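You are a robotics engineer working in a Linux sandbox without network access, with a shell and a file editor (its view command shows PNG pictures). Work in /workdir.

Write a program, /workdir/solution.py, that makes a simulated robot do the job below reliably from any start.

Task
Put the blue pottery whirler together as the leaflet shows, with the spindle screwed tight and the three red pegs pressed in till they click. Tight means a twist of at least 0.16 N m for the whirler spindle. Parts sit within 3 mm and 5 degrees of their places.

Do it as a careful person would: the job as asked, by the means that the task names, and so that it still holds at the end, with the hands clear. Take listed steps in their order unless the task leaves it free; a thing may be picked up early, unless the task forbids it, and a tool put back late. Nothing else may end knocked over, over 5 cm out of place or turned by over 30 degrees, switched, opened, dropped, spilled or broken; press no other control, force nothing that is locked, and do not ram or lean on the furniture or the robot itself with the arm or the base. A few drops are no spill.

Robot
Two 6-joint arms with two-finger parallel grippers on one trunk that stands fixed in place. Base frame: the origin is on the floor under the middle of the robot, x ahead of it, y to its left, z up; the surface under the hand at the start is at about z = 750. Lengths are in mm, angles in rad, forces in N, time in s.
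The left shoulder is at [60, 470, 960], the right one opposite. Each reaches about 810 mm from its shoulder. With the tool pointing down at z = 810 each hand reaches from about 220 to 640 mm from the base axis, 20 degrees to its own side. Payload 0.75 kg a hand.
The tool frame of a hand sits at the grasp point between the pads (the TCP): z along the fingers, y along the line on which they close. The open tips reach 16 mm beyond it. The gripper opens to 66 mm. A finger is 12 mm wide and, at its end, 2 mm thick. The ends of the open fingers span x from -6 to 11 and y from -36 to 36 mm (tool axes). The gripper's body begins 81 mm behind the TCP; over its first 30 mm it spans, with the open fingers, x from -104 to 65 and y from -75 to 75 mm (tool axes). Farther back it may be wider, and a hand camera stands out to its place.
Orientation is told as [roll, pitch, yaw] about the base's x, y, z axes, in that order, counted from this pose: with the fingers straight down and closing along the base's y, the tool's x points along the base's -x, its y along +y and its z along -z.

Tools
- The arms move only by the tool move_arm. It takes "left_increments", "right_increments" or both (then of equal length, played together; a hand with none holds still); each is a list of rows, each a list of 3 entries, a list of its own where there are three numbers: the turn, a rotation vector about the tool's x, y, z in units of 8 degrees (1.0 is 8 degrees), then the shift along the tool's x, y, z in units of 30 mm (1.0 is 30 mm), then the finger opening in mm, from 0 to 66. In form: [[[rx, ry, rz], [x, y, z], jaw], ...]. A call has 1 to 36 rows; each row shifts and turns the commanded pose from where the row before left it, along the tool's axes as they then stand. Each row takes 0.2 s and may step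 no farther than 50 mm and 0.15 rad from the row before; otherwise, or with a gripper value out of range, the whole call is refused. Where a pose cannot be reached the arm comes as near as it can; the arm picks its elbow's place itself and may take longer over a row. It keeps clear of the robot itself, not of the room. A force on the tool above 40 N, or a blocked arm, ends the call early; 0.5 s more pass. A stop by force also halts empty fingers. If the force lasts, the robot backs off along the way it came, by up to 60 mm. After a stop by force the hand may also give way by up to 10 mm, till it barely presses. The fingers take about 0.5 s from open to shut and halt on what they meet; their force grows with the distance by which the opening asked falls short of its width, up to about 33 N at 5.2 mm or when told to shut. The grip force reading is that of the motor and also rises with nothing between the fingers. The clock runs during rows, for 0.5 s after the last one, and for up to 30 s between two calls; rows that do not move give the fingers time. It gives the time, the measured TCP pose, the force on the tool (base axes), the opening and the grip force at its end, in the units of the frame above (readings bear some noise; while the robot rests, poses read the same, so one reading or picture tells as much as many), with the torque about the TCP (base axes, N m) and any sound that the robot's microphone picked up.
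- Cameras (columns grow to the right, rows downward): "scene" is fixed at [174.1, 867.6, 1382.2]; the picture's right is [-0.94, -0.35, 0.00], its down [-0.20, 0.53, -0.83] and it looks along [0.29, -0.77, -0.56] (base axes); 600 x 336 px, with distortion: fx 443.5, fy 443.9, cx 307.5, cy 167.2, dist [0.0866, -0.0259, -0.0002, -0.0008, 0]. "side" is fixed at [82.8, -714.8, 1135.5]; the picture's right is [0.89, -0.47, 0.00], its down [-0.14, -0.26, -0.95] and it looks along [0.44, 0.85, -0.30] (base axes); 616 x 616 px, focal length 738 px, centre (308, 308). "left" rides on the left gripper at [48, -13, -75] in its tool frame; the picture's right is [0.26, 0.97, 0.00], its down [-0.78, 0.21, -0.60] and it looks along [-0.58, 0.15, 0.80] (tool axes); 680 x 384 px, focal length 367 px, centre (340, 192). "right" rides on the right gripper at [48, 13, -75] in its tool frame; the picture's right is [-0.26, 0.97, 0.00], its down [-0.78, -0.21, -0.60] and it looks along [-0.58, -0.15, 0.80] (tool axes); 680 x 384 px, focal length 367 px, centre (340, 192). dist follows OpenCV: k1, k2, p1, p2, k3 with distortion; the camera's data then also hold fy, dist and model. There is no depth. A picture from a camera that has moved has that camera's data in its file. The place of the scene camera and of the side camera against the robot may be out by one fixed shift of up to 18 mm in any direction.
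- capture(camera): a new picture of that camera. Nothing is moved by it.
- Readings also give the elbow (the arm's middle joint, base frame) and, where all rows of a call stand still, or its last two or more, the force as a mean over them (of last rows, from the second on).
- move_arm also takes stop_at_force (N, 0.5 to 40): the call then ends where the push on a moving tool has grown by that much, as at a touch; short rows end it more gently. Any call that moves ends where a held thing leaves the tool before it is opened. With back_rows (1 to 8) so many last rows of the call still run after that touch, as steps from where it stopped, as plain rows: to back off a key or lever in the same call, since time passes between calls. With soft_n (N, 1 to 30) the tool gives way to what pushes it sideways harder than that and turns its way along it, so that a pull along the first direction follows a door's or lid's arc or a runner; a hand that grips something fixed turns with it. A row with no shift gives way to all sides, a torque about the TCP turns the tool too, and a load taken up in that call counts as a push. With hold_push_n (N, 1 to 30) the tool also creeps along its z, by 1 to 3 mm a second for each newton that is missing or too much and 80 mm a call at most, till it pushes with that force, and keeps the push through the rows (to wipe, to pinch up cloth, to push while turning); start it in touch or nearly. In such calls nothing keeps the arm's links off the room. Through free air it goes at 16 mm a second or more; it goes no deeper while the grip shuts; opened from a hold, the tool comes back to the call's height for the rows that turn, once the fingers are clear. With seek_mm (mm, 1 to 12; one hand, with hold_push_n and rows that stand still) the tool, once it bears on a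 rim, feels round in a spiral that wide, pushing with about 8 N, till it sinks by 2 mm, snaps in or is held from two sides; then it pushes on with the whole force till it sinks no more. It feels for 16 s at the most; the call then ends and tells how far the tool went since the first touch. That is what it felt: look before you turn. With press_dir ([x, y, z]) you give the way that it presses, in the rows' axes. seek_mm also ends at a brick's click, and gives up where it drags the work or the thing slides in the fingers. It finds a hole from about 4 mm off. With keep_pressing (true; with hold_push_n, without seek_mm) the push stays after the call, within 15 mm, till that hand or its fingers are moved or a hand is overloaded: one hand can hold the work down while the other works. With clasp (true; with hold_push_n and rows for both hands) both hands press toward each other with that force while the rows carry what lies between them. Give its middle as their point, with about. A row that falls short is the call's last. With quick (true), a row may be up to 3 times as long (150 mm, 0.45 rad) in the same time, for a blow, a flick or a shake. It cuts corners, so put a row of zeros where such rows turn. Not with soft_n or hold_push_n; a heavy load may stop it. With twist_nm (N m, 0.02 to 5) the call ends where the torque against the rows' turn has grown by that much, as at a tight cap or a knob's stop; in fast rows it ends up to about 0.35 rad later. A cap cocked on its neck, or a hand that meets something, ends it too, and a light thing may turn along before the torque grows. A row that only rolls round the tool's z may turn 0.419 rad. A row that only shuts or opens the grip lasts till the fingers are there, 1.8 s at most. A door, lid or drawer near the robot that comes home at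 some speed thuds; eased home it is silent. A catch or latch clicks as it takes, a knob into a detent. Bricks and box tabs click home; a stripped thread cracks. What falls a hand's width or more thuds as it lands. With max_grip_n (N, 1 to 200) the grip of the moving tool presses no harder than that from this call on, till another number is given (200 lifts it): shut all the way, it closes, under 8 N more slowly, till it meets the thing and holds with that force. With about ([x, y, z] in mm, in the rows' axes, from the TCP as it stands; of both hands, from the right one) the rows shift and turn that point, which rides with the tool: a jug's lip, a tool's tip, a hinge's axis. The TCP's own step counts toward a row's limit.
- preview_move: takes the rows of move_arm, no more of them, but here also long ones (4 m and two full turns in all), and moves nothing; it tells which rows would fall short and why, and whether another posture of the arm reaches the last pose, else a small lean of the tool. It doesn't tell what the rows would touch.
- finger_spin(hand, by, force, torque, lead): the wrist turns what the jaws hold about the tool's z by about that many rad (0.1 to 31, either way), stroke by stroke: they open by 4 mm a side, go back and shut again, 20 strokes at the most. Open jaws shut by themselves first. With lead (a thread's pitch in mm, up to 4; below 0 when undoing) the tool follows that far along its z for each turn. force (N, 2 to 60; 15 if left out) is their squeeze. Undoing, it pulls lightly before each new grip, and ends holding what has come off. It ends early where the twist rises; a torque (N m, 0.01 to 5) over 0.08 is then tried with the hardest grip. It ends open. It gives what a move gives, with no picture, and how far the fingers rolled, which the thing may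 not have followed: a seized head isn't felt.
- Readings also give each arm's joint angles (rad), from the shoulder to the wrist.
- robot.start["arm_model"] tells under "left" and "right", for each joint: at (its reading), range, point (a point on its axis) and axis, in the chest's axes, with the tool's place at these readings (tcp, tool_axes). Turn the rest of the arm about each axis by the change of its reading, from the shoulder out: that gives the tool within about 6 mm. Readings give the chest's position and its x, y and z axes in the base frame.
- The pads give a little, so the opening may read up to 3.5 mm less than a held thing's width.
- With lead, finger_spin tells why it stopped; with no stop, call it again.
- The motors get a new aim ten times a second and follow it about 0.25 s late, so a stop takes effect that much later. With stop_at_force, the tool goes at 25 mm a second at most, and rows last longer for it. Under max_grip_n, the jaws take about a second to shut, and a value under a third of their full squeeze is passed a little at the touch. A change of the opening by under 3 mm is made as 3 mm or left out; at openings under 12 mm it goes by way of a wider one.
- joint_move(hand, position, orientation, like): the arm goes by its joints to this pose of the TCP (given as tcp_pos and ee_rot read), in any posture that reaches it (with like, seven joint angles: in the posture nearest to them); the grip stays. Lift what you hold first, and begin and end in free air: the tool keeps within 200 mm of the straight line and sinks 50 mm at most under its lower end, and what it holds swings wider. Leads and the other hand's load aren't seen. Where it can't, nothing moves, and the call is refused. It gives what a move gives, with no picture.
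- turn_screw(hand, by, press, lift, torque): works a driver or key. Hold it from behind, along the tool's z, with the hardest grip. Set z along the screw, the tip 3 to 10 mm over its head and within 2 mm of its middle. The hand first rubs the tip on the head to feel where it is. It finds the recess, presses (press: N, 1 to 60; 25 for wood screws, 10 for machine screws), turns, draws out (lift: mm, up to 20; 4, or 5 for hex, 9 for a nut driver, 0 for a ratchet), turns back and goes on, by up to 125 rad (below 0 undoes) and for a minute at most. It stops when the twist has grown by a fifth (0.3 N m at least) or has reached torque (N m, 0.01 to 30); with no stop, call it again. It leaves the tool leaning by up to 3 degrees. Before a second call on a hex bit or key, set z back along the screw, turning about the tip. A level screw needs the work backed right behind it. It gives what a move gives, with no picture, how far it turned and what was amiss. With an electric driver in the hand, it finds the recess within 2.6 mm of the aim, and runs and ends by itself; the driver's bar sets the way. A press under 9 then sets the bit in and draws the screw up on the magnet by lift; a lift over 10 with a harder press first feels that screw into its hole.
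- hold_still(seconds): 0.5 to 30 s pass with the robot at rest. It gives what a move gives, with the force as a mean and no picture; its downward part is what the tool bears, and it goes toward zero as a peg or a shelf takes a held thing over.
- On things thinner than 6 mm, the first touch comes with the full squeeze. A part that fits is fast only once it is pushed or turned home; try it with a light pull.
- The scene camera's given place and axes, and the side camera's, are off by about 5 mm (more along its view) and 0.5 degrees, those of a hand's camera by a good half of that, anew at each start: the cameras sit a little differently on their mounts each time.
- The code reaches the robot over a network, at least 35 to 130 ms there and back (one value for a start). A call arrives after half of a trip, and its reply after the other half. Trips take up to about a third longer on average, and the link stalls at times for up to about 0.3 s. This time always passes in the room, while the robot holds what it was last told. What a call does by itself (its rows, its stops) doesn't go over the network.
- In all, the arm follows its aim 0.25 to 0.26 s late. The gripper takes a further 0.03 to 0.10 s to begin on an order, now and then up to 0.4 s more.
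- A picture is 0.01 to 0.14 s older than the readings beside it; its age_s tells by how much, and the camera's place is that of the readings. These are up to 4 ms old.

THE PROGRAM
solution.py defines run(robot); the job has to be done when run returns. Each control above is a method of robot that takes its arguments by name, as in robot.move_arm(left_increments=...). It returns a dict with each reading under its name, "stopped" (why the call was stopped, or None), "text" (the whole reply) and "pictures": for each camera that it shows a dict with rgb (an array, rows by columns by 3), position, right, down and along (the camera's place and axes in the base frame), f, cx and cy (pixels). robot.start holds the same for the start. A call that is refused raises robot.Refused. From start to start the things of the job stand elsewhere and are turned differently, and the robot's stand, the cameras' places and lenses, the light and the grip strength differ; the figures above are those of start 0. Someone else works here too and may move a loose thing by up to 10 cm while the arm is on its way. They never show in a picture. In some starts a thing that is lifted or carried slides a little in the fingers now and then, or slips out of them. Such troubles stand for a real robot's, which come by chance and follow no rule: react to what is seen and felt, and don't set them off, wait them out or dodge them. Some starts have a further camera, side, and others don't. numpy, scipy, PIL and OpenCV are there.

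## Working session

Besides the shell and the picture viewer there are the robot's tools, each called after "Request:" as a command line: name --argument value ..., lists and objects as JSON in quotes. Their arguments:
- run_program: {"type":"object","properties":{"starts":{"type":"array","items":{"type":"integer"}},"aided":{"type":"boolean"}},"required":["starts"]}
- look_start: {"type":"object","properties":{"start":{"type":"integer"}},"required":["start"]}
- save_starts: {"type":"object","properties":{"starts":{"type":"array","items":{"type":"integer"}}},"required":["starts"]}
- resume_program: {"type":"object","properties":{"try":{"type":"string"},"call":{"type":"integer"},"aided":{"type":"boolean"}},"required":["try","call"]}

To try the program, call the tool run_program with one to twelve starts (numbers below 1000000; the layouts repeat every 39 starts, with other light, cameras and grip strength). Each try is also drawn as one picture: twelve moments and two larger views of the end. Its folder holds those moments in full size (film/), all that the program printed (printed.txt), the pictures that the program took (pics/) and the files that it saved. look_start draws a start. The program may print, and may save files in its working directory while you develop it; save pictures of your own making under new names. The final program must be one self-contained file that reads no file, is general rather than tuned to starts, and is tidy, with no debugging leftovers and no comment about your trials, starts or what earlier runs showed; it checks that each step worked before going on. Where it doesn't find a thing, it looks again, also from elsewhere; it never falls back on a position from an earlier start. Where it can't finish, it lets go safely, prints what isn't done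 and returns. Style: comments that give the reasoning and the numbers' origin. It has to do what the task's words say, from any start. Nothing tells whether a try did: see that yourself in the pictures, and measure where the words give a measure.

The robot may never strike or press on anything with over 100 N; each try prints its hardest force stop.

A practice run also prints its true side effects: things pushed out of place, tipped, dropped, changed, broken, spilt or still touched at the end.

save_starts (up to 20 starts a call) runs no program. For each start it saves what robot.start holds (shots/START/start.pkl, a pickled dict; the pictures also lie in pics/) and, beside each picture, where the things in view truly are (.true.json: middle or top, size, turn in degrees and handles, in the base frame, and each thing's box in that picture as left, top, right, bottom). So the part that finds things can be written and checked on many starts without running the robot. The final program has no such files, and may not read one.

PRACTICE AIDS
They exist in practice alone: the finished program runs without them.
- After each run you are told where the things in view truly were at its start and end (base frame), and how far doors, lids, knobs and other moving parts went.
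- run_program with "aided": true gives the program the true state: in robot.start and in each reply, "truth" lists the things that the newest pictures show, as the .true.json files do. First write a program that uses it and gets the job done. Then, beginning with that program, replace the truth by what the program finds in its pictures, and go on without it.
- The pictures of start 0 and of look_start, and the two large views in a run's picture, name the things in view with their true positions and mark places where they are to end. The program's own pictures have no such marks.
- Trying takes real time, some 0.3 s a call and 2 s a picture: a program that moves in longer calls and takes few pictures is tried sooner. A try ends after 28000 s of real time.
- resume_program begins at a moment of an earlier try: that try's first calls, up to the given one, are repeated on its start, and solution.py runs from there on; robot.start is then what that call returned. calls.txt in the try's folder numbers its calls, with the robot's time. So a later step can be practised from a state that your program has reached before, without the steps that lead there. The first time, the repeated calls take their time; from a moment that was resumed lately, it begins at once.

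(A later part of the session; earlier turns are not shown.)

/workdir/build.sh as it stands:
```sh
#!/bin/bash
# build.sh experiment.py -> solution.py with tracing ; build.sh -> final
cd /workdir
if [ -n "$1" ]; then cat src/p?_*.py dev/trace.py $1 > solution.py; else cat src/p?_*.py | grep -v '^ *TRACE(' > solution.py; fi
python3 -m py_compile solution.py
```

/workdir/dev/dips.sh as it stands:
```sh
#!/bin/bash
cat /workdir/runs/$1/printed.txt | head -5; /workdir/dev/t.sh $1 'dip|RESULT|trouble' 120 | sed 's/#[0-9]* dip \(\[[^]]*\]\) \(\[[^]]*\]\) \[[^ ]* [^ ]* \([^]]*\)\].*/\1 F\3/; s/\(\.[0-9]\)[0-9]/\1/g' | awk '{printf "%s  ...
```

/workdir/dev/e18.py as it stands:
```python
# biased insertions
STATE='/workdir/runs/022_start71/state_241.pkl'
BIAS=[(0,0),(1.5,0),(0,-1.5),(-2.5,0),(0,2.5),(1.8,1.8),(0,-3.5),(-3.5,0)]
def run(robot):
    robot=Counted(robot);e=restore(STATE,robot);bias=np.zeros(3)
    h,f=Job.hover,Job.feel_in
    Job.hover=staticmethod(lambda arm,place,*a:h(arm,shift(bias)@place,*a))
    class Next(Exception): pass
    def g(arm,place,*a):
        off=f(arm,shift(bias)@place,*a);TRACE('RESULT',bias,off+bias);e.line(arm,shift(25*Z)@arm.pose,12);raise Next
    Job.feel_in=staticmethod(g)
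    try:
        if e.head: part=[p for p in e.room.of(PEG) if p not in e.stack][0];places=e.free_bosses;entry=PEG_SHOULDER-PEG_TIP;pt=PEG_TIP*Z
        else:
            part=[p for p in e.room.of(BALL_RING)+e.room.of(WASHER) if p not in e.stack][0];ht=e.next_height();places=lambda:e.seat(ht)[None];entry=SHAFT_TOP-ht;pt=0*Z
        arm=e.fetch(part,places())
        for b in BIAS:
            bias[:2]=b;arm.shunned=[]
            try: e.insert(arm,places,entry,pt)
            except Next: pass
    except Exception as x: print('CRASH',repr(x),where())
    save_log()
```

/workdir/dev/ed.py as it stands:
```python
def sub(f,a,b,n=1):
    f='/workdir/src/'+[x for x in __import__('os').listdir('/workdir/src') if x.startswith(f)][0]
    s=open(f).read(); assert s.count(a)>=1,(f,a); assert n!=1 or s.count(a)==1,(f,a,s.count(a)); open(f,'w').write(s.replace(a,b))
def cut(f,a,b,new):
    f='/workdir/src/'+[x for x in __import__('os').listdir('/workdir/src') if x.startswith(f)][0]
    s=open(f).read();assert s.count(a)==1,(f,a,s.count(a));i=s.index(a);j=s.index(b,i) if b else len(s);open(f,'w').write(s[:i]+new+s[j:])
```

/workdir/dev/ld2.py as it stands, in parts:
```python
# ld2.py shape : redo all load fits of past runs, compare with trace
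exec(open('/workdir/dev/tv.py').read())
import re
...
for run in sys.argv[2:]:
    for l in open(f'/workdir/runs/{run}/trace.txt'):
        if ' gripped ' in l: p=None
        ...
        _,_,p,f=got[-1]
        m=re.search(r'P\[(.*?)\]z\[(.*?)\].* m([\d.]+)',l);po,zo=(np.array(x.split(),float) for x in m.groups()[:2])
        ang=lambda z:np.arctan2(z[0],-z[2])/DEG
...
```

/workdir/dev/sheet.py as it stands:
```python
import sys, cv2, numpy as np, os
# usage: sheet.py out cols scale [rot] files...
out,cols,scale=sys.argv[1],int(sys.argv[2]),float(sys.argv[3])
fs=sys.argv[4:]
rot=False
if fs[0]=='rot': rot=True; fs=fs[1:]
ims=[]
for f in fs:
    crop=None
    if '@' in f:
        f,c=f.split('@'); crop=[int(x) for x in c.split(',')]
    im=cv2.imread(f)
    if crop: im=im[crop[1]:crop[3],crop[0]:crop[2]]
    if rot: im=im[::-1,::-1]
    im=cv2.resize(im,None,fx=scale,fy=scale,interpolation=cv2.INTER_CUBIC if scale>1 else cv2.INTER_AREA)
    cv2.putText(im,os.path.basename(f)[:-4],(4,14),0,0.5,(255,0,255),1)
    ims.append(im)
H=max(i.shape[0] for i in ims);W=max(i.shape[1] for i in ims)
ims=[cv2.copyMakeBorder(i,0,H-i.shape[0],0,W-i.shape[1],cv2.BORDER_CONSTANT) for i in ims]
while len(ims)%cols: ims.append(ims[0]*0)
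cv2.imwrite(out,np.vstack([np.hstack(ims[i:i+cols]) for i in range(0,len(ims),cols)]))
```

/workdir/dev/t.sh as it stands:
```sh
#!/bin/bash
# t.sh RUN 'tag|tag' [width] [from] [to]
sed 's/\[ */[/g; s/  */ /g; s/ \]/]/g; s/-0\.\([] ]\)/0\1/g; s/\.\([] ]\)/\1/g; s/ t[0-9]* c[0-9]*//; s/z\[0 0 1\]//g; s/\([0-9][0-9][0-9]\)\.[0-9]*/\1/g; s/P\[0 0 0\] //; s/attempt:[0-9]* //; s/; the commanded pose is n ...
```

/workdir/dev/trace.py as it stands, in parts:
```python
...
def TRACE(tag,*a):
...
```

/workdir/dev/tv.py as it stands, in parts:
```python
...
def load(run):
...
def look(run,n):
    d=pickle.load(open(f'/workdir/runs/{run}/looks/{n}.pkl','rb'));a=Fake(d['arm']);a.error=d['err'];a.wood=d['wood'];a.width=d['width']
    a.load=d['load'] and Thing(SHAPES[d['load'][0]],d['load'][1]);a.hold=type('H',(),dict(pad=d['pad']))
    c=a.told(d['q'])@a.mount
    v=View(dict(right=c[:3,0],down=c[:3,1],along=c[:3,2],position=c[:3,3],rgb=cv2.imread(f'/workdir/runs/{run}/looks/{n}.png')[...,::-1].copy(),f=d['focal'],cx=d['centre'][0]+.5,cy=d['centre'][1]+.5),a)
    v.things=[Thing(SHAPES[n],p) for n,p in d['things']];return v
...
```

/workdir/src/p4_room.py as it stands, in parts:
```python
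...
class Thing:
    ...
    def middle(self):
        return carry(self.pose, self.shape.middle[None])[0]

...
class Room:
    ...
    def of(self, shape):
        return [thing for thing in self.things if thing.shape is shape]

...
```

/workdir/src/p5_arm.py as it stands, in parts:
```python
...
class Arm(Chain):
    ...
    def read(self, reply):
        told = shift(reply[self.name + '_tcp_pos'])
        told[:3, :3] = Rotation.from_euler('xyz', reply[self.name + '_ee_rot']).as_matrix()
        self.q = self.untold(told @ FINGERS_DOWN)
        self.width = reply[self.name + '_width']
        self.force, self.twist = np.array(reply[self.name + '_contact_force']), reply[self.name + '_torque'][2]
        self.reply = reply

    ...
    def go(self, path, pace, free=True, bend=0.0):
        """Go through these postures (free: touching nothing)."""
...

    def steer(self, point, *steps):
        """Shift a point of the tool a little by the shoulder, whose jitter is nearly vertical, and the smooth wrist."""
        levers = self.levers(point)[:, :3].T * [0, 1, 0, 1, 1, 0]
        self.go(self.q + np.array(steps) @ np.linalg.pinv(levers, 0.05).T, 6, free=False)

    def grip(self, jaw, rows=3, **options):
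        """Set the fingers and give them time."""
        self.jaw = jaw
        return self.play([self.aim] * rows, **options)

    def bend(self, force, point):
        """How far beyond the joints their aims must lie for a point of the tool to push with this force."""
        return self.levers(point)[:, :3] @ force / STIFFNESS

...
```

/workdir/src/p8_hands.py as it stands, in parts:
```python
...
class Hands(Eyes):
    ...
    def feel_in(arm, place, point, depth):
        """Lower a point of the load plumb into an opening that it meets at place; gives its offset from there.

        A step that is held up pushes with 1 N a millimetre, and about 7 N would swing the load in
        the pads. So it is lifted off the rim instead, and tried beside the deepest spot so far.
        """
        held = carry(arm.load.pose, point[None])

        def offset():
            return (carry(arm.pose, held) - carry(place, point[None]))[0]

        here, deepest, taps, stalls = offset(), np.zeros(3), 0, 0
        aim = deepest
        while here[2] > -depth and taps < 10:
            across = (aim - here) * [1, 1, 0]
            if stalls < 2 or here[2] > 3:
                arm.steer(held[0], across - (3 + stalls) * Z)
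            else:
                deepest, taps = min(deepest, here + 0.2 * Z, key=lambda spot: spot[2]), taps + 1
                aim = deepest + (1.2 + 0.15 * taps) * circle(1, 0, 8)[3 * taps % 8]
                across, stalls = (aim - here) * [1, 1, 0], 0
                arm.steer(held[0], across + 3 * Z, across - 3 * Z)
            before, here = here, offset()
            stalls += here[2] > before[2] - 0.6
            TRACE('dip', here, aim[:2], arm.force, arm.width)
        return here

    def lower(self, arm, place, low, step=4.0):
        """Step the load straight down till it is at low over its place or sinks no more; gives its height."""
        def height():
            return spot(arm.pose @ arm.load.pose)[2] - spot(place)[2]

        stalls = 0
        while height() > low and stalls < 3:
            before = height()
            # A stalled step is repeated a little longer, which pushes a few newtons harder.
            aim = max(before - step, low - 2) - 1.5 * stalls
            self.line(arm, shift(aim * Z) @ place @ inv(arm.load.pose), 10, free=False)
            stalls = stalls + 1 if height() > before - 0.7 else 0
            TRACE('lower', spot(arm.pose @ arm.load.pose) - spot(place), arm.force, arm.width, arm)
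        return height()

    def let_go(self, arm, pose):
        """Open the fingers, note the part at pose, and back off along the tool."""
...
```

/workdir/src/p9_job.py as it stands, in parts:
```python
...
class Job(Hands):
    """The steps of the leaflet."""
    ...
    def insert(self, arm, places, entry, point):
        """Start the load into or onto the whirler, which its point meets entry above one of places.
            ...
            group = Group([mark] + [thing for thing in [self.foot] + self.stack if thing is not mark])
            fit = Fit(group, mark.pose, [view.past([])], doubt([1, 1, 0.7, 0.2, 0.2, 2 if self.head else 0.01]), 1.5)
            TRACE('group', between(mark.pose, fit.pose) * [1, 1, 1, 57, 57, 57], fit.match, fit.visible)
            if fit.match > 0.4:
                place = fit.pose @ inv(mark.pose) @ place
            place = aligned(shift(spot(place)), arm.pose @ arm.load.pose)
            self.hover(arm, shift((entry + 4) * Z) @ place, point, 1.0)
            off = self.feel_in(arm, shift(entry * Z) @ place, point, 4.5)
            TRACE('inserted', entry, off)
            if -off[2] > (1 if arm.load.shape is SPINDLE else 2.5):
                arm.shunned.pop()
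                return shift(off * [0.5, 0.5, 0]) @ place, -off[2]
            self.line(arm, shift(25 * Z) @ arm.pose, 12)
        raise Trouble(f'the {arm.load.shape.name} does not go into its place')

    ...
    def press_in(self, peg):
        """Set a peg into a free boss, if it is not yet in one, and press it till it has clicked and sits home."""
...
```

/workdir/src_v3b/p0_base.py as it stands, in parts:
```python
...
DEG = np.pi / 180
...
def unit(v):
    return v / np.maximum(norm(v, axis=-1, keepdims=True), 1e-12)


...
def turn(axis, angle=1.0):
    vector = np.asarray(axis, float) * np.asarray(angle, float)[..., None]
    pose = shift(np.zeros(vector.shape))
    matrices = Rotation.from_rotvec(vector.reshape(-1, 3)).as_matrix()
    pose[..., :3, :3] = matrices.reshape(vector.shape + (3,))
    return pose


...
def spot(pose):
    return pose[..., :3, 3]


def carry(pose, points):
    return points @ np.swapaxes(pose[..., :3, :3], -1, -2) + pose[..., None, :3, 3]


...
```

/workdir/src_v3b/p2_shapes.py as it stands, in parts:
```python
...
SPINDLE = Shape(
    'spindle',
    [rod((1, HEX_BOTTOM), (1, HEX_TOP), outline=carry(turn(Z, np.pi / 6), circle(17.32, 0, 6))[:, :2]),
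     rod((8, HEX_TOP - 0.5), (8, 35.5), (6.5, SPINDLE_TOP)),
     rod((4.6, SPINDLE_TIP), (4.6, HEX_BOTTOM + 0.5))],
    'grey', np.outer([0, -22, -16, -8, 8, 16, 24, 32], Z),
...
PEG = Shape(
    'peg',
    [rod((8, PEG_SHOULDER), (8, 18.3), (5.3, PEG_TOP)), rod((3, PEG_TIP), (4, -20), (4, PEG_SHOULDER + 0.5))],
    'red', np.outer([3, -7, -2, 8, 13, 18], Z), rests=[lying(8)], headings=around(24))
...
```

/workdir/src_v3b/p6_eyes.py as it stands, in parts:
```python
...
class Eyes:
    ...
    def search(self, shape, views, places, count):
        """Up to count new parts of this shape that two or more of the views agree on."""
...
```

```bash
cd /workdir && cat > dev/bias.py <<'EOF'
exec(open('/workdir/dev/tv.py').read())
import re
for run in sys.argv[1:]:
    L=[l for l in open(f'/workdir/runs/{run}/trace.txt')]
    for i,l in enumerate(L):
        if ' load <' in l: n=int(l.split()[0][1:])
        if ' inserted ' in l:
            d=[x for x in L[i-1:i+3] if ' dip ' in x or ' lower ' in x]
            o=np.array([re.search(r'\[(.*?)\]',x).group(1).split() for x in d],float)
            v=look(run,n);T=v.tool;r=unit((spot(T)-spot(v.arm.shoulder))*[1,1,0]);t=np.cross(Z,r);cam=unit((v.eye-spot(T))*[1,1,0])
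            try: depth=float(l.split()[-1])
            except: depth=-float(l.replace(']','').split()[-1])
            if depth>4 and v.load.shape is not SPINDLE:
                print(run[9:],n,v.load.shape.name[:4],v.arm.name[0],f'tilt{np.arctan2(-T[2,0],-T[2,2])/DEG:.0f} zr{T[:3,2]@r:.1f} camr{cam@r:.1f}','rad',(o@r).round(1),'tan',(o@t).round(1),'cam',(o@cam).round(1))
EOF
OMP_NUM_THREADS=1 python3 dev/bias.py 021_start7 021_start13 021_start24 022_start71 022_start48 022_start47 022_start40 | sed 's/  */ /g; s/\[ /[/g' | sort -k3,3 -k4,4 -s
```

```text
7 239 ball l tilt-31 zr-0.0 camr0.9 rad [-0.9 -1.4 -0.9] tan [0. 0.5 0. ] cam [-0.8 -1.5 -0.8]
13 260 ball l tilt32 zr0.0 camr-0.2 rad [-0.9 0.2 -0.9] tan [0.4 0.4 0.3] cam [0.6 0.3 0.5]
24 293 ball l tilt-24 zr0.4 camr1.0 rad [-1.5 0.4 -1.2] tan [-0.7 -1.1 -1.1] cam [-1.7 0.1 -1.4]
71 320 ball r tilt23 zr0.4 camr-1.0 rad [-2.2 -1.1 -1.2] tan [0.5 0.7 -0.1] cam [2.2 1.2 1.2]
48 245 ball r tilt-17 zr0.3 camr0.7 rad [-1.4 -1.3 -1. ] tan [0.7 0.9 0.9] cam [-1.4 -1.6 -1.4]
47 305 ball r tilt41 zr0.7 camr-1.0 rad [0.7 0.6 0.8] tan [-0. 1. -0.1] cam [-0.7 -0.4 -0.8]
40 330 ball r tilt24 zr0.4 camr-1.0 rad [-0.4 -0.6 0.1] tan [-1. -1. -0.9] cam [0.3 0.5 -0.2]
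7 315 head l tilt-4 zr0.0 camr0.1 rad [-0.8 0.1] tan [-0.3 -0.6] cam [0.2 0.6]
13 339 head l tilt-3 zr-0.0 camr0.2 rad [-0.8 -0.7 0.3] tan [-0.7 -0.5 -0.9] cam [0.5 0.3 0.9]
24 375 head l tilt-0 zr-0.0 camr0.4 rad [-0.4 -0.2 -0.1] tan [-1.6 -2.5 -1.5] cam [1.3 2.2 1.3]
71 538 head l tilt-6 zr-0.0 camr-0.3 rad [-0.9 -0. 0.3] tan [0.7 0.3 0.4] cam [0.9 0.3 0.2]
48 339 head l tilt1 zr-0.0 camr-0.3 rad [-0.8 -0.7 -0.8] tan [0.3 -0.2 -0.2] cam [0.5 0. 0. ]
47 410 head l tilt4 zr0.1 camr-1.0 rad [-1.9 -1.2] tan [0.1 -0. ] cam [1.8 1.2]
7 407 peg l tilt-42 zr-0.0 camr0.7 rad [-0.7 -0.5 -0.2] tan [-0.4 0.3 0.9] cam [-0.8 -0.1 0.4]
7 448 peg l tilt-47 zr0.2 camr0.2 rad [-0.8 0.3 0.6] tan [0.9 0.8 0.7] cam [0.7 0.8 0.8]
13 366 peg l tilt-67 zr0.1 camr0.2 rad [0.7 0.1] tan [-3. -2.2] cam [-2.7 -2.1]
13 405 peg l tilt-47 zr0.1 camr0.5 rad [-2.3 -1.5] tan [1.4 1. ] cam [0.2 0.2]
24 479 peg l tilt62 zr0.1 camr-0.2 rad [-1. 0.4 0.3] tan [0.1 0.7 0.7] cam [0.3 0.6 0.7]
24 520 peg l tilt-48 zr0.2 camr0.3 rad [-1.8] tan [1.8] cam [1.2]
71 664 peg l tilt-47 zr-0.1 camr-0.5 rad [-0. -0.2 -0.6] tan [0.4 -0.2 0.1] cam [-0.3 0.3 0.2]
47 522 peg l tilt-47 zr0.1 camr-0.5 rad [-0.2 0.6] tan [0.1 -2.6] cam [-0. 2.]
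7 353 peg r tilt-61 zr0.6 camr-0.8 rad [-0.9 0.4 0.6] tan [0.2 -0.3 -0.1] cam [0.9 -0.5 -0.5]
71 617 peg r tilt-47 zr0.7 camr-1.0 rad [-0.8 0.4] tan [-0.5 -0.7] cam [0.9 -0.2]
48 438 peg r tilt-44 zr0.7 camr-1.0 rad [-0.4 0.9] tan [0.8 0.5] cam [0.2 -1. ]
47 432 peg r tilt-64 zr0.7 camr-0.9 rad [-0.2 0.7 0.2] tan [-2.1 -1.5 -2. ] cam [-0.7 -1.2 -1. ]
47 482 peg r tilt-51 zr0.7 camr-1.0 rad [-0.9 0.4] tan [1.1 1.2] cam [0.7 -0.7]
7 280 wash l tilt23 zr0.4 camr-1.0 rad [-0.2 0.1 0.1] tan [0.6 0.3 0.2] cam [0.1 -0.1 -0.1]
13 223 wash l tilt25 zr0.4 camr-1.0 rad [-1.6 -0.4 -0.2] tan [-0. 0.1 -0. ] cam [1.6 0.4 0.2]
24 331 wash l tilt16 zr0.3 camr-1.0 rad [-1. -1.3 -1.3] tan [-0.2 -0.1 -0.1] cam [1.1 1.2 1.3]
13 298 wash r tilt40 zr0.6 camr-1.0 rad [-1.4 -1.6 -0. ] tan [-0.1 0.5 0.4] cam [1.4 1.6 0.1]
24 249 wash r tilt39 zr0.6 camr-1.0 rad [-0.5 -0.6 -0.4] tan [0.3 0. 0.4] cam [0.5 0.6 0.4]
71 226 wash r tilt24 zr0.4 camr-1.0 rad [-2.2 -2. -0.6] tan [0.2 0.5 0.2] cam [2.2 2.1 0.6]
71 442 wash r tilt27 zr0.5 camr-1.0 rad [-1.9 -1. -0.8] tan [0.7 0.4 0.4] cam [1.9 1. 0.8]
48 219 wash r tilt-18 zr0.3 camr0.7 rad [-1.4 -1. -1.2] tan [0.3 0.2 0.3] cam [-1.2 -0.9 -1. ]
48 280 wash r tilt16 zr0.3 camr-1.0 rad [-0.2 0.1 0.4] tan [0.1 0.1 0. ] cam [0.3 -0.1 -0.4]
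47 272 wash r tilt46 zr0.7 camr-0.9 rad [-2.1 -0.9 -1. ] tan [1.1 0.8 0.4] cam [2.4 1.2 1.1]
40 304 wash r tilt24 zr0.4 camr-1.0 rad [-0.3 -0.5 -0.8] tan [-0.6 -0.5 -0.7] cam [0.2 0.5 0.7]
40 386 wash r tilt25 zr0.4 camr-1.0 rad [-0.7 -1. -0.8] tan [-0.8 -1.2 -1. ] cam [0.6 0.9 0.7]
```

```bash
cd /workdir && cat > /tmp/ed4.py <<'EOF'
exec(open('/workdir/dev/ed.py').read())
cut('p5',"    def steer(self, point, *steps):","    def grip(",'''    def steer(self, point, step, force):
        """Shift a point of the tool a little by the shoulder, whose jitter is nearly vertical, and the smooth wrist."""
        levers = self.levers(point)[:, :3].T * [0, 1, 0, 1, 1, 0]
        self.go([self.q + np.linalg.pinv(levers, 0.05) @ step], 4, False, self.bend(force, point))

''')
cut('p8',"        A step that is held up pushes with 1 N","    def lower(",'''        Where the rim holds it up, it feels round in a spiral with a push of a few newtons;
        about 7 N would swing it in the pads. Under a push the arm slides outward more readily
        than inward, so it starts a millimetre toward its shoulder.
        """
        held, inward = carry(arm.load.pose, point[None]), unit((spot(arm.shoulder) - spot(place)) * [1, 1, 0])

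        def offset():
            return (carry(arm.pose, held) - carry(place, point[None]))[0]

        here, plumb, stalls, probes = offset(), inward, 0, 0
        while here[2] > -depth and stalls < 12:
            probe = (0.9 + 0.17 * probes) * carry(turn(Z, 150 * DEG * (stalls - 1)), inward[None])[0] * bool(probes)
            across = (plumb + probe - here) * [1, 1, 0]
            push = (1.5 + 0.15 * stalls) * bool(stalls)
            arm.steer(held[0], across - (1.5 if stalls else 3) * Z, push * (unit(probe) - Z))
            before, here = here, offset()
            if here[2] > before[2] - 0.6:
                stalls, probes = stalls + 1, probes + (here[2] < 3)
            elif probes:
                plumb, probes = here if here[2] < -0.5 else plumb, 0
            TRACE('dip', here, probe[:2], arm.force, arm.width)
        return here

''')
EOF
python3 /tmp/ed4.py && ./build.sh dev/e18.py
```

```text
(no output)
```

Request:
resume_program --try "022_start71" --call 241

```text
start 71: the program ran to its end; ended at 684 s after 119 calls; force stops 0; side effects: bw balls is still touched; picture: runs/027_start71/film.png
truly, at the start (base frame, mm): bearing washer middle [356.0, -221.0, 779.0], turned 89.0 degrees; ball ring middle [431.0, -223.0, 780.0], turned 89.0 degrees; bearing washer middle [506.0, -225.0, 779.0], turned 89.0 degrees; spoked whirler head middle [547.0, 211.0, 770.0], turned -36.0 degrees; whirler spindle middle [371.0, -48.0, 763.0], turned -52.0 degrees; centring peg middle [530.0, -294.0, 758.0], turned 101.0 degrees; centring peg middle [436.0, -297.0, 758.0], turned 152.0 degrees; centring peg middle [377.0, 64.0, 758.0], turned -167.0 degrees; cast whirler foot middle [510.0, 15.0, 771.0], turned -90.0 degrees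; whirler parts board middle [446.0, -194.0, 765.0], turned -91.0 degrees
truly, at the end (base frame, mm): bearing washer middle [409.0, 62.0, 812.0], turned -112.0 degrees; ball ring middle [409.0, 62.0, 881.0], turned -110.0 degrees; bearing washer middle [505.0, -226.0, 779.0], turned 89.0 degrees; spoked whirler head middle [472.0, 234.0, 770.0], turned -36.0 degrees; whirler spindle middle [409.0, 62.0, 821.0], turned 62.0 degrees; centring peg middle [530.0, -294.0, 758.0], turned 101.0 degrees; centring peg middle [436.0, -297.0, 758.0], turned 152.0 degrees; centring peg middle [363.0, 157.0, 758.0], turned 121.0 degrees; cast whirler foot middle [409.0, 62.0, 771.0], turned -84.0 degrees; whirler parts board middle [446.0, -194.0, 765.0], turned -91.0 degrees; leaflet middle [783.0, -67.0, 883.0], turned -93.0 degrees
```

```bash
cd /workdir && dev/dips.sh 027_start71; sed -i 's/state_241/state_560/' dev/e18.py; ./build.sh dev/e18.py
```

```text
[-0.9 -1.2 -2.2] F1.7 [-1.1 -0.8 -2.4] F0.6 [-1.3 -1.5 -4.3] F-0.7 [-1.2 -1.2 -4.4] F2.2 [-0.4 -0.9 -4.6] F1.8 #262 RESULT [0 0 0] [-0.4 -0.9 -4.6] 
[0.4 -0.4 2.4] F2.9 [-1.6 -0.6 -0.3] F0.7 [0.2 0.0 -1.3] F2.6 [-1.4 0.0 -3.7] F0.5 [-0.3 0.1 -4.9] F2.4 #275 RESULT [1.5 0 0] [1.1 0.1 -4.9] 
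[-0.5 -0.8 0.1] F-0.1 [-0.5 0.2 -2.0] F0.6 [-1.3 0.4 -4.8] F0.5 #288 RESULT [0 -1.5 0] [-1.3 -1.0 -4.8] 
[-1.0 -1.4 2.5] F1.2 [-0.6 -1.3 0.8] F1.9 [-0.4 -1.0 0.5] F3.3 [0.6 -1.1 -0.5] F2.9 [1.1 -1.1 -0.9] F3.6 [2.6 -0.5 -2.8] F1.5 [1.9 -0.9 -5.2] F3.3 #303 RESULT [-2.5 0 0] [-0.5 -0.9 -5.2] 
[-0.7 -1.6 -0.1] F0.6 [-0.2 -1.2 -1.4] F4.6 [-0.0 -1.1 -1.6] F7.5 [-1.4 -3.5 -6.3] F1.7 #318 RESULT [0 2.5 0] [-1.4 -1.0 -6.3] 
[-1.3 -1.9 -2.4] F2.4 [-1.2 -1.3 -2.6] F6.3 [-2.7 -2.5 -8.5] F2.3 #329 RESULT [1.8 1.8 0] [-0.9 -0.7 -8.5] 
[-0.3 0.0 -0.2] F0.6 [-0.1 0.9 -0.8] F2.9 [-0.1 1.2 -1.3] F2.8 [-0.1 1.3 -1.4] F1.6 [-0.2 1.4 -1.3] F3.3 [-0.9 1.9 -1.7] F1.3 [-0.8 1.6 -1.7] F2.4 [-1.0 2.4 -2.3] F4.1 [-1.0 2.4 -5.9] F2.8 #346 RESULT [0 -3.5 0] [-1.0 -1.0 -5.9] 
[-0.4 -1.4 0.6] F1.8 [0.5 -0.3 -0.8] F2.3 [0.8 -0.3 -1.1] F1.5 [0.9 -0.6 -1.1] F0.5 [2.0 -0.6 -3.7] F1.7 [2.2 -0.3 -6.8] F2.7 #359 RESULT [-3.5 0 0] [-1.2 -0.3 -6.8] 
[3.35 0.04 16.37]z[-0.4 0 -0.92] m0.96 [3.01 0.03 16.86]z[-0.39 0 -0.92] m0.95 [3 0.03 16.86]z[-0.39 0 -0.92] m0.96 [3.23 0.05 16.41]z[-0.39 0 -0.92] m0.95 [2.9 0.01 16.98]z[-0.39 0 -0.92] m0.96 [2.87 0.01 16.95]z[-0.38 0 -0.93] m0.96 [3.16 -0.04 18.06]z[-0.44 -0.01 -0.9] m0.94 [3.15 -0.03 18.06]z[-0.44 -0.01 -0.9] m0.96 [3.16 -0.03 18.06]z[-0.44 -0.01 -0.9] m0.96 [3.15 -0.03 18.06]z[-0.44 -0.01 -0.9] m0.96 
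```

Request:
resume_program --try "022_start71" --call 560

```text
start 71: the program crashed; ended at 996 s after 0 calls; force stops 0; side effects: bw head on the floor; picture: runs/028_start71/film.png
truly, at the start (base frame, mm): bearing washer middle [356.0, -221.0, 779.0], turned 89.0 degrees; ball ring middle [431.0, -223.0, 780.0], turned 89.0 degrees; bearing washer middle [506.0, -225.0, 779.0], turned 89.0 degrees; spoked whirler head middle [547.0, 211.0, 770.0], turned -36.0 degrees; whirler spindle middle [371.0, -48.0, 763.0], turned -52.0 degrees; centring peg middle [530.0, -294.0, 758.0], turned 101.0 degrees; centring peg middle [436.0, -297.0, 758.0], turned 152.0 degrees; centring peg middle [377.0, 64.0, 758.0], turned -167.0 degrees; cast whirler foot middle [510.0, 15.0, 771.0], turned -90.0 degrees; whirler parts board middle [446.0, -194.0, 765.0], turned -91.0 degrees
truly, at the end (base frame, mm): bearing washer middle [412.0, 66.0, 811.0], turned -113.0 degrees; ball ring middle [411.0, 65.0, 819.0], turned -130.0 degrees; bearing washer middle [413.0, 69.0, 855.0], turned 157.0 degrees; spoked whirler head middle [65.0, 361.0, 20.0], turned 2.0 degrees; whirler spindle middle [412.0, 66.0, 821.0], turned 61.0 degrees; centring peg middle [325.0, -67.0, 758.0], turned 60.0 degrees; centring peg middle [436.0, -297.0, 758.0], turned 152.0 degrees; centring peg middle [363.0, 157.0, 758.0], turned 121.0 degrees; cast whirler foot middle [412.0, 66.0, 771.0], turned -84.0 degrees
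Traceback (most recent call last):
  File "solution.py", line 2264, in run
    robot=Counted(robot);e=restore(STATE,robot);bias=np.zeros(3)
                           ~~~~~~~^^^^^^^^^^^^^
  File "solution.py", line 2247, in restore
    assert np.abs(a.q-q).max()<.04 and abs(a.width-w)<3,'replay differs'
           ^^^^^^^^^^^^^^^^^^^^^^^^^^^^^^^^^^^^^^^^^^^^
AssertionError: replay differs
```

```bash
cd /workdir && dev/dips.sh 028_start71; dev/t.sh 028_start71 plan
```

```text
Traceback (most recent call last):
```

```bash
cd /workdir && ls runs/021_start7/state* runs/021_start13/state* runs/021_start24/state*; dev/t.sh 021_start7 'step|plan' 100
```

```text
runs/021_start13/state_209.pkl
runs/021_start13/state_350.pkl
runs/021_start13/state_41.pkl
runs/021_start13/state_457.pkl
runs/021_start24/state_234.pkl
runs/021_start24/state_391.pkl
runs/021_start24/state_47.pkl
runs/021_start24/state_545.pkl
runs/021_start7/state_189.pkl
runs/021_start7/state_331.pkl
runs/021_start7/state_41.pkl
runs/021_start7/state_467.pkl
#41 step <<run_path>.Job object at 0x7f25cfbaa270>
#41 plan <spindle [378 12.29 763] z[-0.99 -0.07 -0.14]> 2.25 left H(w16 jaw32 h4 tilt-55 c0.0) None
#41 plan <peg [567 39.16 758] z[-0.64 0.77 0]> 6.11 left H(w16 jaw30 h5 tilt-66 c0.0) P[341 281 758]
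#62 plan <peg [341 280 758] z[0.87 0.5 0]> 2.11 left H(w16 jaw30 h5 tilt-46 c0.0) None
#62 plan <peg [583 98.72 758] z[0.84 -0.54 0]> 6.07 left H(w16 jaw30 h5 tilt118 c0.0) P[341 185 758]
#81 plan <peg [343 185 758] z[-0.5 -0.87 0]> 2.15 left H(w16 jaw30 h5 tilt-46 c0.0) None
#81 plan <peg [339 69.81 758] z[-0.07 -1 0]> 2.31 right H(w16 jaw30 h5 tilt60 c0.0) None
#81 plan <spindle [378 12.29 763] z[-0.99 -0.07 -0.14]> 2.25 left H(w16 jaw32 h4 tilt-55 c0.0) None
#189 step <<run_path>.Job object at 0x7f25cfbaa270>
#189 plan <washer [493 -138 776] > 1.92 right H(w38 jaw52 h4 tilt40 c0.0) None
#221 plan <ball ring [419 -128 776] > 1.64 left H(w38 jaw52 h4 tilt-32 c0.0) None
#263 plan <washer [344 -118 776] > 0.83 left H(w38 jaw52 h4 tilt24 c0.0) None
#299 plan <head [466 315 750] > 0.01 left H(w42 jaw54 h40 tilt-4 c0.0) None
#331 step <<run_path>.Job object at 0x7f25cfbaa270>
#331 plan <peg [339 69.81 758] z[-0.07 -1 0]> 2.31 right H(w16 jaw30 h5 tilt-60 c0.0) None
#384 plan <peg [343 185 758] z[-0.5 -0.87 0]> 2.17 left H(w16 jaw30 h5 tilt-42 c0.0) None
#434 plan <peg [341 280 758] z[0.87 0.5 0]> 2.13 left H(w16 jaw30 h5 tilt-46 c0.0) None
#467 step <<run_path>.Job object at 0x7f25cfbaa270>
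```

```bash
cd /workdir && sed -i 's#022_start71/state_560#021_start7/state_331#' dev/e18.py && python3 - <<'EOF'
s=open('/workdir/dev/e18.py').read()
s=s.replace("part=[p for p in e.room.of(PEG) if p not in e.stack][0]","part=[p for p in e.room.of(PEG) if p not in e.stack];part=sorted(part,key=lambda p:p.middle[1])[0]")
s=s.replace("""    except Exception as x: print('CRASH'""","""        if e.head:
            Job.hover,Job.feel_in=staticmethod(h),staticmethod(f)
            home,_=e.insert(arm,places,entry,pt);e.lower(arm,home,5);e.let_go(arm,home);e.stack.append(part);e.press_in(part);print('pressed')
    except Exception as x: print('CRASH'""")
open('/workdir/dev/e18.py','w').write(s)
EOF
./build.sh dev/e18.py
```

```text
(no output)
```

Request:
resume_program --try "021_start7" --call 331

```text
start 7: the program ran to its end; ended at 891 s after 180 calls; force stops 0; side effects: none; picture: runs/029_start7/film.png
truly, at the start (base frame, mm): bearing washer middle [337.0, -121.0, 779.0], turned 82.0 degrees; ball ring middle [411.0, -131.0, 780.0], turned 82.0 degrees; bearing washer middle [486.0, -141.0, 779.0], turned 82.0 degrees; spoked whirler head middle [460.0, 312.0, 770.0], turned -83.0 degrees; whirler spindle middle [369.0, 10.0, 763.0], turned -86.0 degrees; centring peg middle [333.0, 69.0, 758.0], turned 86.0 degrees; centring peg middle [574.0, 95.0, 758.0], turned 145.0 degrees; centring peg middle [560.0, 37.0, 758.0], turned -50.0 degrees; whirler parts board middle [430.0, -103.0, 765.0], turned -98.0 degrees; cast whirler foot middle [460.0, 115.0, 771.0], turned -90.0 degrees
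truly, at the end (base frame, mm): bearing washer middle [459.0, 115.0, 826.0], turned 103.0 degrees; ball ring middle [459.0, 115.0, 819.0], turned 17.0 degrees; bearing washer middle [460.0, 116.0, 811.0], turned 171.0 degrees; spoked whirler head middle [459.0, 115.0, 850.0], turned -140.0 degrees; whirler spindle middle [459.0, 115.0, 821.0], turned 76.0 degrees; centring peg middle [477.0, 47.0, 877.0], turned -30.0 degrees; centring peg middle [335.0, 187.0, 758.0], turned 149.0 degrees; centring peg middle [339.0, 278.0, 758.0], turned -61.0 degrees; cast whirler foot middle [459.0, 115.0, 771.0], turned -91.0 degrees; whirler parts board middle [429.0, -102.0, 765.0], turned -98.0 degrees; leaflet middle [763.0, 47.0, 883.0], turned -94.0 degrees
CRASH Missing('the peg is not where it was') run:2282 press_in:2093
```

```bash
cd /workdir && dev/dips.sh 029_start7; echo; dev/t.sh 029_start7 'plan|press|in boss|at|gripped|before'
```

```text
CRASH Missing('the peg is not where it was') run:2282 press_in:2093
[-1.9 -0.5 0.0] F1.3 [-0.5 -0.5 -2.4] F2.6 [-0.4 -0.6 -3.0] F2.1 [-0.3 -0.2 -2.8] F2.8 [0.0 -2.7 -5.6] F1.3 #361 RESULT [0 0 0] [0.0 -2.7 -5.6] 
[-0.5 -1.1 1.6] F2.1 [-0.6 -0.4 0.4] F2.5 [-0.6 -0.8 -0.3] F3.2 [-0.4 -0.0 -1.3] F1.8 [-0.9 0.1 -2.3] F3.8 [-0.6 0.2 -2.7] F3.6 [-0.9 -2.5 -6.6] F1.1 #375 RESULT [1.5 0 0] [0.5 -2.5 -6.6] 
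[-0.8 -0.7 -2.0] F2.4 [-0.1 0.5 -3.0] F3.7 [0.2 -0.2 -4.9] F4 #386 RESULT [0 -1.5 0] [0.2 -1.7 -4.9] 
[-0.4 -0.9 1.3] F2.1 [-0.0 1.2 1.2] F1.9 [-0.9 -1.9 -0.2] F-2.6 [-0.5 0.4 0.1] F2.8 [1.2 -0.3 -0.9] F2 [2.7 -1.1 -2.3] F4 [3.2 -1.5 -3.5] F0.3 [3.4 -0.7 -3.5] F0.6 [2.4 -1.0 -3.0] F-1.4 [3.3 -2 -4.3] F2.9 [3.4 -1.6 -4.3] F3 [3.3 0.1 -3.1] F4.2 [2.5 -2.9 -4.5] F-1.5 #407 RESULT [-2.5 0 0] [0.0 -2.9 -4.5] 
[-0.9 0.9 2.8] F2.8 [-1.1 -1.3 -1.0] F1.3 [-0.1 0.1 -0.3] F4.1 [0.9 -3.9 -3.5] F1.4 [0.9 -3.4 -3.5] F3.8 [2.1 -2 -3.5] F3.7 [-0.1 -3.7 -3.7] F-1 [0.9 -4.1 -4.5] F5.2 #424 RESULT [0 2.5 0] [0.9 -1.6 -4.5] 
[-1.5 -1.6 -0.8] F3.1 [0.4 -0.3 -1.2] F2.5 [-1.0 -3.4 -3.5] F-1.7 [-0.9 -3.1 -3.6] F4.2 [-0.0 -2.0 -3.6] F3.7 [-2.1 -5.0 -5.1] F-1.7 #441 RESULT [1.8 1.8 0] [-0.3 -3.2 -5.1] 
[-1.8 -1.6 -0.2] F2.8 [-0.3 -0.6 -0.2] F3 [-0.3 -2.4 -1.6] F1.4 [-0.1 -2.1 -1.7] F4.8 [0.4 -1.0 -1.6] F3.2 [-1.9 -4.0 -2.7] F-1.6 [-1.8 -3.5 -2.5] F3.7 [-1.8 -4.0 -3.0] F3.7 [-1.5 -3.6 -3.0] F5.7 [-2.2 -4.4 -3.1] F1.8 [-1.1 -3.0 -2.7] F4.7 [-3.4 -5.2 -2.7] F0.9 [-0.0 -4.5 -3.0] F5.4 [-0.5 -4.2 -2.5] F0.1 [-1.5 -5.2 -2.9] F3.1 #464 RESULT [0 -3.5 0] [-1.5 -8.7 -2.9] 
[-0.8 -1.6 0.2] F1.8 [-0.1 -1.1 -0.5] F4.3 [0.0 -0.2 0.0] F4 [0.2 -2.8 -2.1] F1.3 [0.2 -2.6 -2.1] F6.3 [1.2 -2.0 -2.3] F6.3 [-0.9 -2.9 -1.6] F-0.2 [0.1 -3.2 -1.9] F6.4 [1.4 -2.4 -2.3] F6 [-1.1 -4.5 -1.9] F-0.7 [3.4 -3.1 -5.2] F4 #482 RESULT [-3.5 0 0] [-0.0 -3.1 -5.2] 
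[0.2 -1.0 0.9] F2.2 [0.2 -0.4 -1.4] F3 [0.6 -1.1 -2.7] F2.9 [0.5 -0.7 -2.9] F3.6 [-0.1 -2.5 -4.5] F0.6 [0.2 -2.1 -4.5] F4 [1.03 0.29 16.12]z[0.82 0 -0.57] m0.80 [1.03 0.3 16.12]z[0.82 0 -0.57] m0.73 [0.89 0.13 16.91]z[0.82 0 -0.57] m0.82 [0.9 0.13 16.92]z[0.82 0 -0.57] m0.82 [1.24 0.3 16]z[0.78 0.01 -0.63] m0.84 [1.39 0.36 15.53]z[0.77 0.01 -0.63] m0.92 [1.39 0.35 15.53]z[0.77 0.01 -0.63] m0.95 [1.4 0.34 15.53]z[0.77 0.01 -0.63] m0.95 [1.41 0.34 15.53]z[0.77 0.01 -0.63] m0.92 [1.42 0.34 15.54]z[0.77 0.01 -0.63] m0.92 [1.56 0.35 15.56]z[0.77 0 -0.63] m0.92 [1.49 0.3 15.9]z[0.77 0 -0.64] m0.95 
#331 plan <peg [339 69.81 758] z[-0.07 -1 0]> 2.03 right H(w16 jaw30 h5 tilt-55 c0.0) None
#334 before <peg [339 69.81 758] z[-0.07 -1 0]> [peg [339 69.86 757] z[-0.07 -1 0.02] m0.77 v1.00 t0.96]
#342 at [-1.29 -1.83 -2.24] [3.1 4.1 -0.7]
#343 gripped 14.30 [-0.73 -1.31 -1.56] [2.1 4.1 -0.3]
#511 in boss [-0.04 -0.5 8.17] [peg [503 75.53 887] z[-0.04 0.02 1] m0.44 v1.00 t0.04]
```

```bash
cd /workdir && dev/t.sh 029_start7 'load|group|hover|dip|inserted|lower|released|whirler|TEXT' 150 480 515; dev/t.sh 029_start7 whirler 100 | sed 's/.*> //' | tr '\n' ' '; ls runs/029_start7/looks | tr '\n' ' '; python3 dev/sheet.py /tmp/a.png 3 0.7 $(ls runs/029_start7/looks/*.png | sort -V | tail -3) $(ls runs/029_start7/film/* | tail -3)
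```

```text
#480 dip [1.43 -2.45 -2.33] [-0.57 1.47] [-3.2 -9 6] 14.50
#481 dip [-1.16 -4.51 -1.99] [-0.27 -1.73] [3.1 8.4 -0.7] 14.50
#482 dip [3.42 -3.11 -5.22] [1.21 1.49] [-2.7 -6 4] 14.50
#486 whirler <head [466 117 828] > [head [467 117 828] z[0 -0.01 1] m0.83 v0.86 t0.98]
#486 load <peg [1.56 0.35 15.56] z[0.77 0 -0.63]> P[1.49 0.3 15.9]z[0.77 0 -0.64] [peg [576 3.04 978] z[-0.11 0.09 0.99] m0.95 v0.58 t0.98]
#490 hover [-0.69 0.59 0.49 0.07 0.04 0.17]
#491 load <peg [1.49 0.3 15.9] z[0.77 0 -0.64]> P[1.49 0.3 15.9]z[0.77 0 -0.64] [peg [502 74.35 898]  m0.95 v0.58 t0.98]
#491 group [-0.19 -0.3 0.16 0.31 -0.02 0.09] 0.72 0.46
#493 hover [-0.02 0.34 0.39 0.24 -0.15 -0.07]
#494 dip [0.26 -1.09 0.96] [0 0] [1.2 0.5 2.2] 14.50
#495 dip [0.26 -0.43 -1.47] [0 0] [0.5 -0.6 3] 14.50
#496 dip [0.6 -1.19 -2.78] [0 0] [-6.8 -6.3 2.9] 14.50
#497 dip [0.54 -0.79 -2.99] [0 0] [-4 -3.2 3.6] 14.50
#498 dip [-0.18 -2.58 -4.5] [-0.67 -0.83] [0.9 0.6 0.6] 14.50
#499 dip [0.28 -2.16 -4.55] [0 0] [-5.8 -5.3 4] 14.50
#499 inserted 10.80 [0.28 -2.16 -4.55]
#500 lower [1.34 1.28 8.69] [10.8 11.3 -3.2] 14.50 right
#501 lower [2 0.64 7.62] [-0.2 0.3 4.8] 14.50 right
#502 lower [1.46 0.15 6.46] [-4.5 -3.8 3.4] 14.50 right
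#503 lower [1.79 0.21 6.26] [2.9 3.1 3.6] 14.50 right
#504 lower [1.8 0.1 6.06] [-5.4 -6.3 3] 14.50 right
#505 lower [1.7 0.21 5.88] [-5.4 -6.5 4.3] 14.50 right
#506 released [-0.59 -0.1 -4.52]
#511 whirler <head [467 117 828] > [head [466 118 829] z[-0.01 0 1] m0.84 v0.91 t0.88]
[head [466 116 829] z[0 -0.01 1] m0.81 v0.61 t0.97] [head [466 117 829] z[-0.01 -0.01 1] m0.75 v0.63 t0.98] [head [467 117 828] z[-0.01 -0.01 1] m0.70 v0.60 t0.87] [head [466 117 829] z[0 -0.01 1] m0.76 v0.48 t0.97] [head [467 117 828] z[-0.01 0 1] m0.69 v0.60 t0.85] [head [467 117 828] z[-0.01 0 1] m0.72 v0.59 t0.93] [head [467 117 829] z[-0.01 -0.01 1] m0.70 v0.62 t0.97] [head [466 117 828] z[-0.01 0 1] m0.74 v0.60 t0.91] [head [467 117 828] z[0 -0.01 1] m0.83 v0.86 t0.98] [head [466 118 829] z[-0.01 0 1] m0.84 v0.91 t0.88] 334.pkl 334.png 347.pkl 347.png 352.pkl 352.png 364.pkl 364.png 367.pkl 367.png 378.pkl 378.png 381.pkl 381.png 389.pkl 389.png 392.pkl 392.png 410.pkl 410.png 413.pkl 413.png 427.pkl 427.png 432.pkl 432.png 444.pkl 444.png 447.pkl 447.png 467.pkl 467.png 470.pkl 470.png 486.pkl 486.png 491.pkl 491.png 511.pkl 511.png 
```

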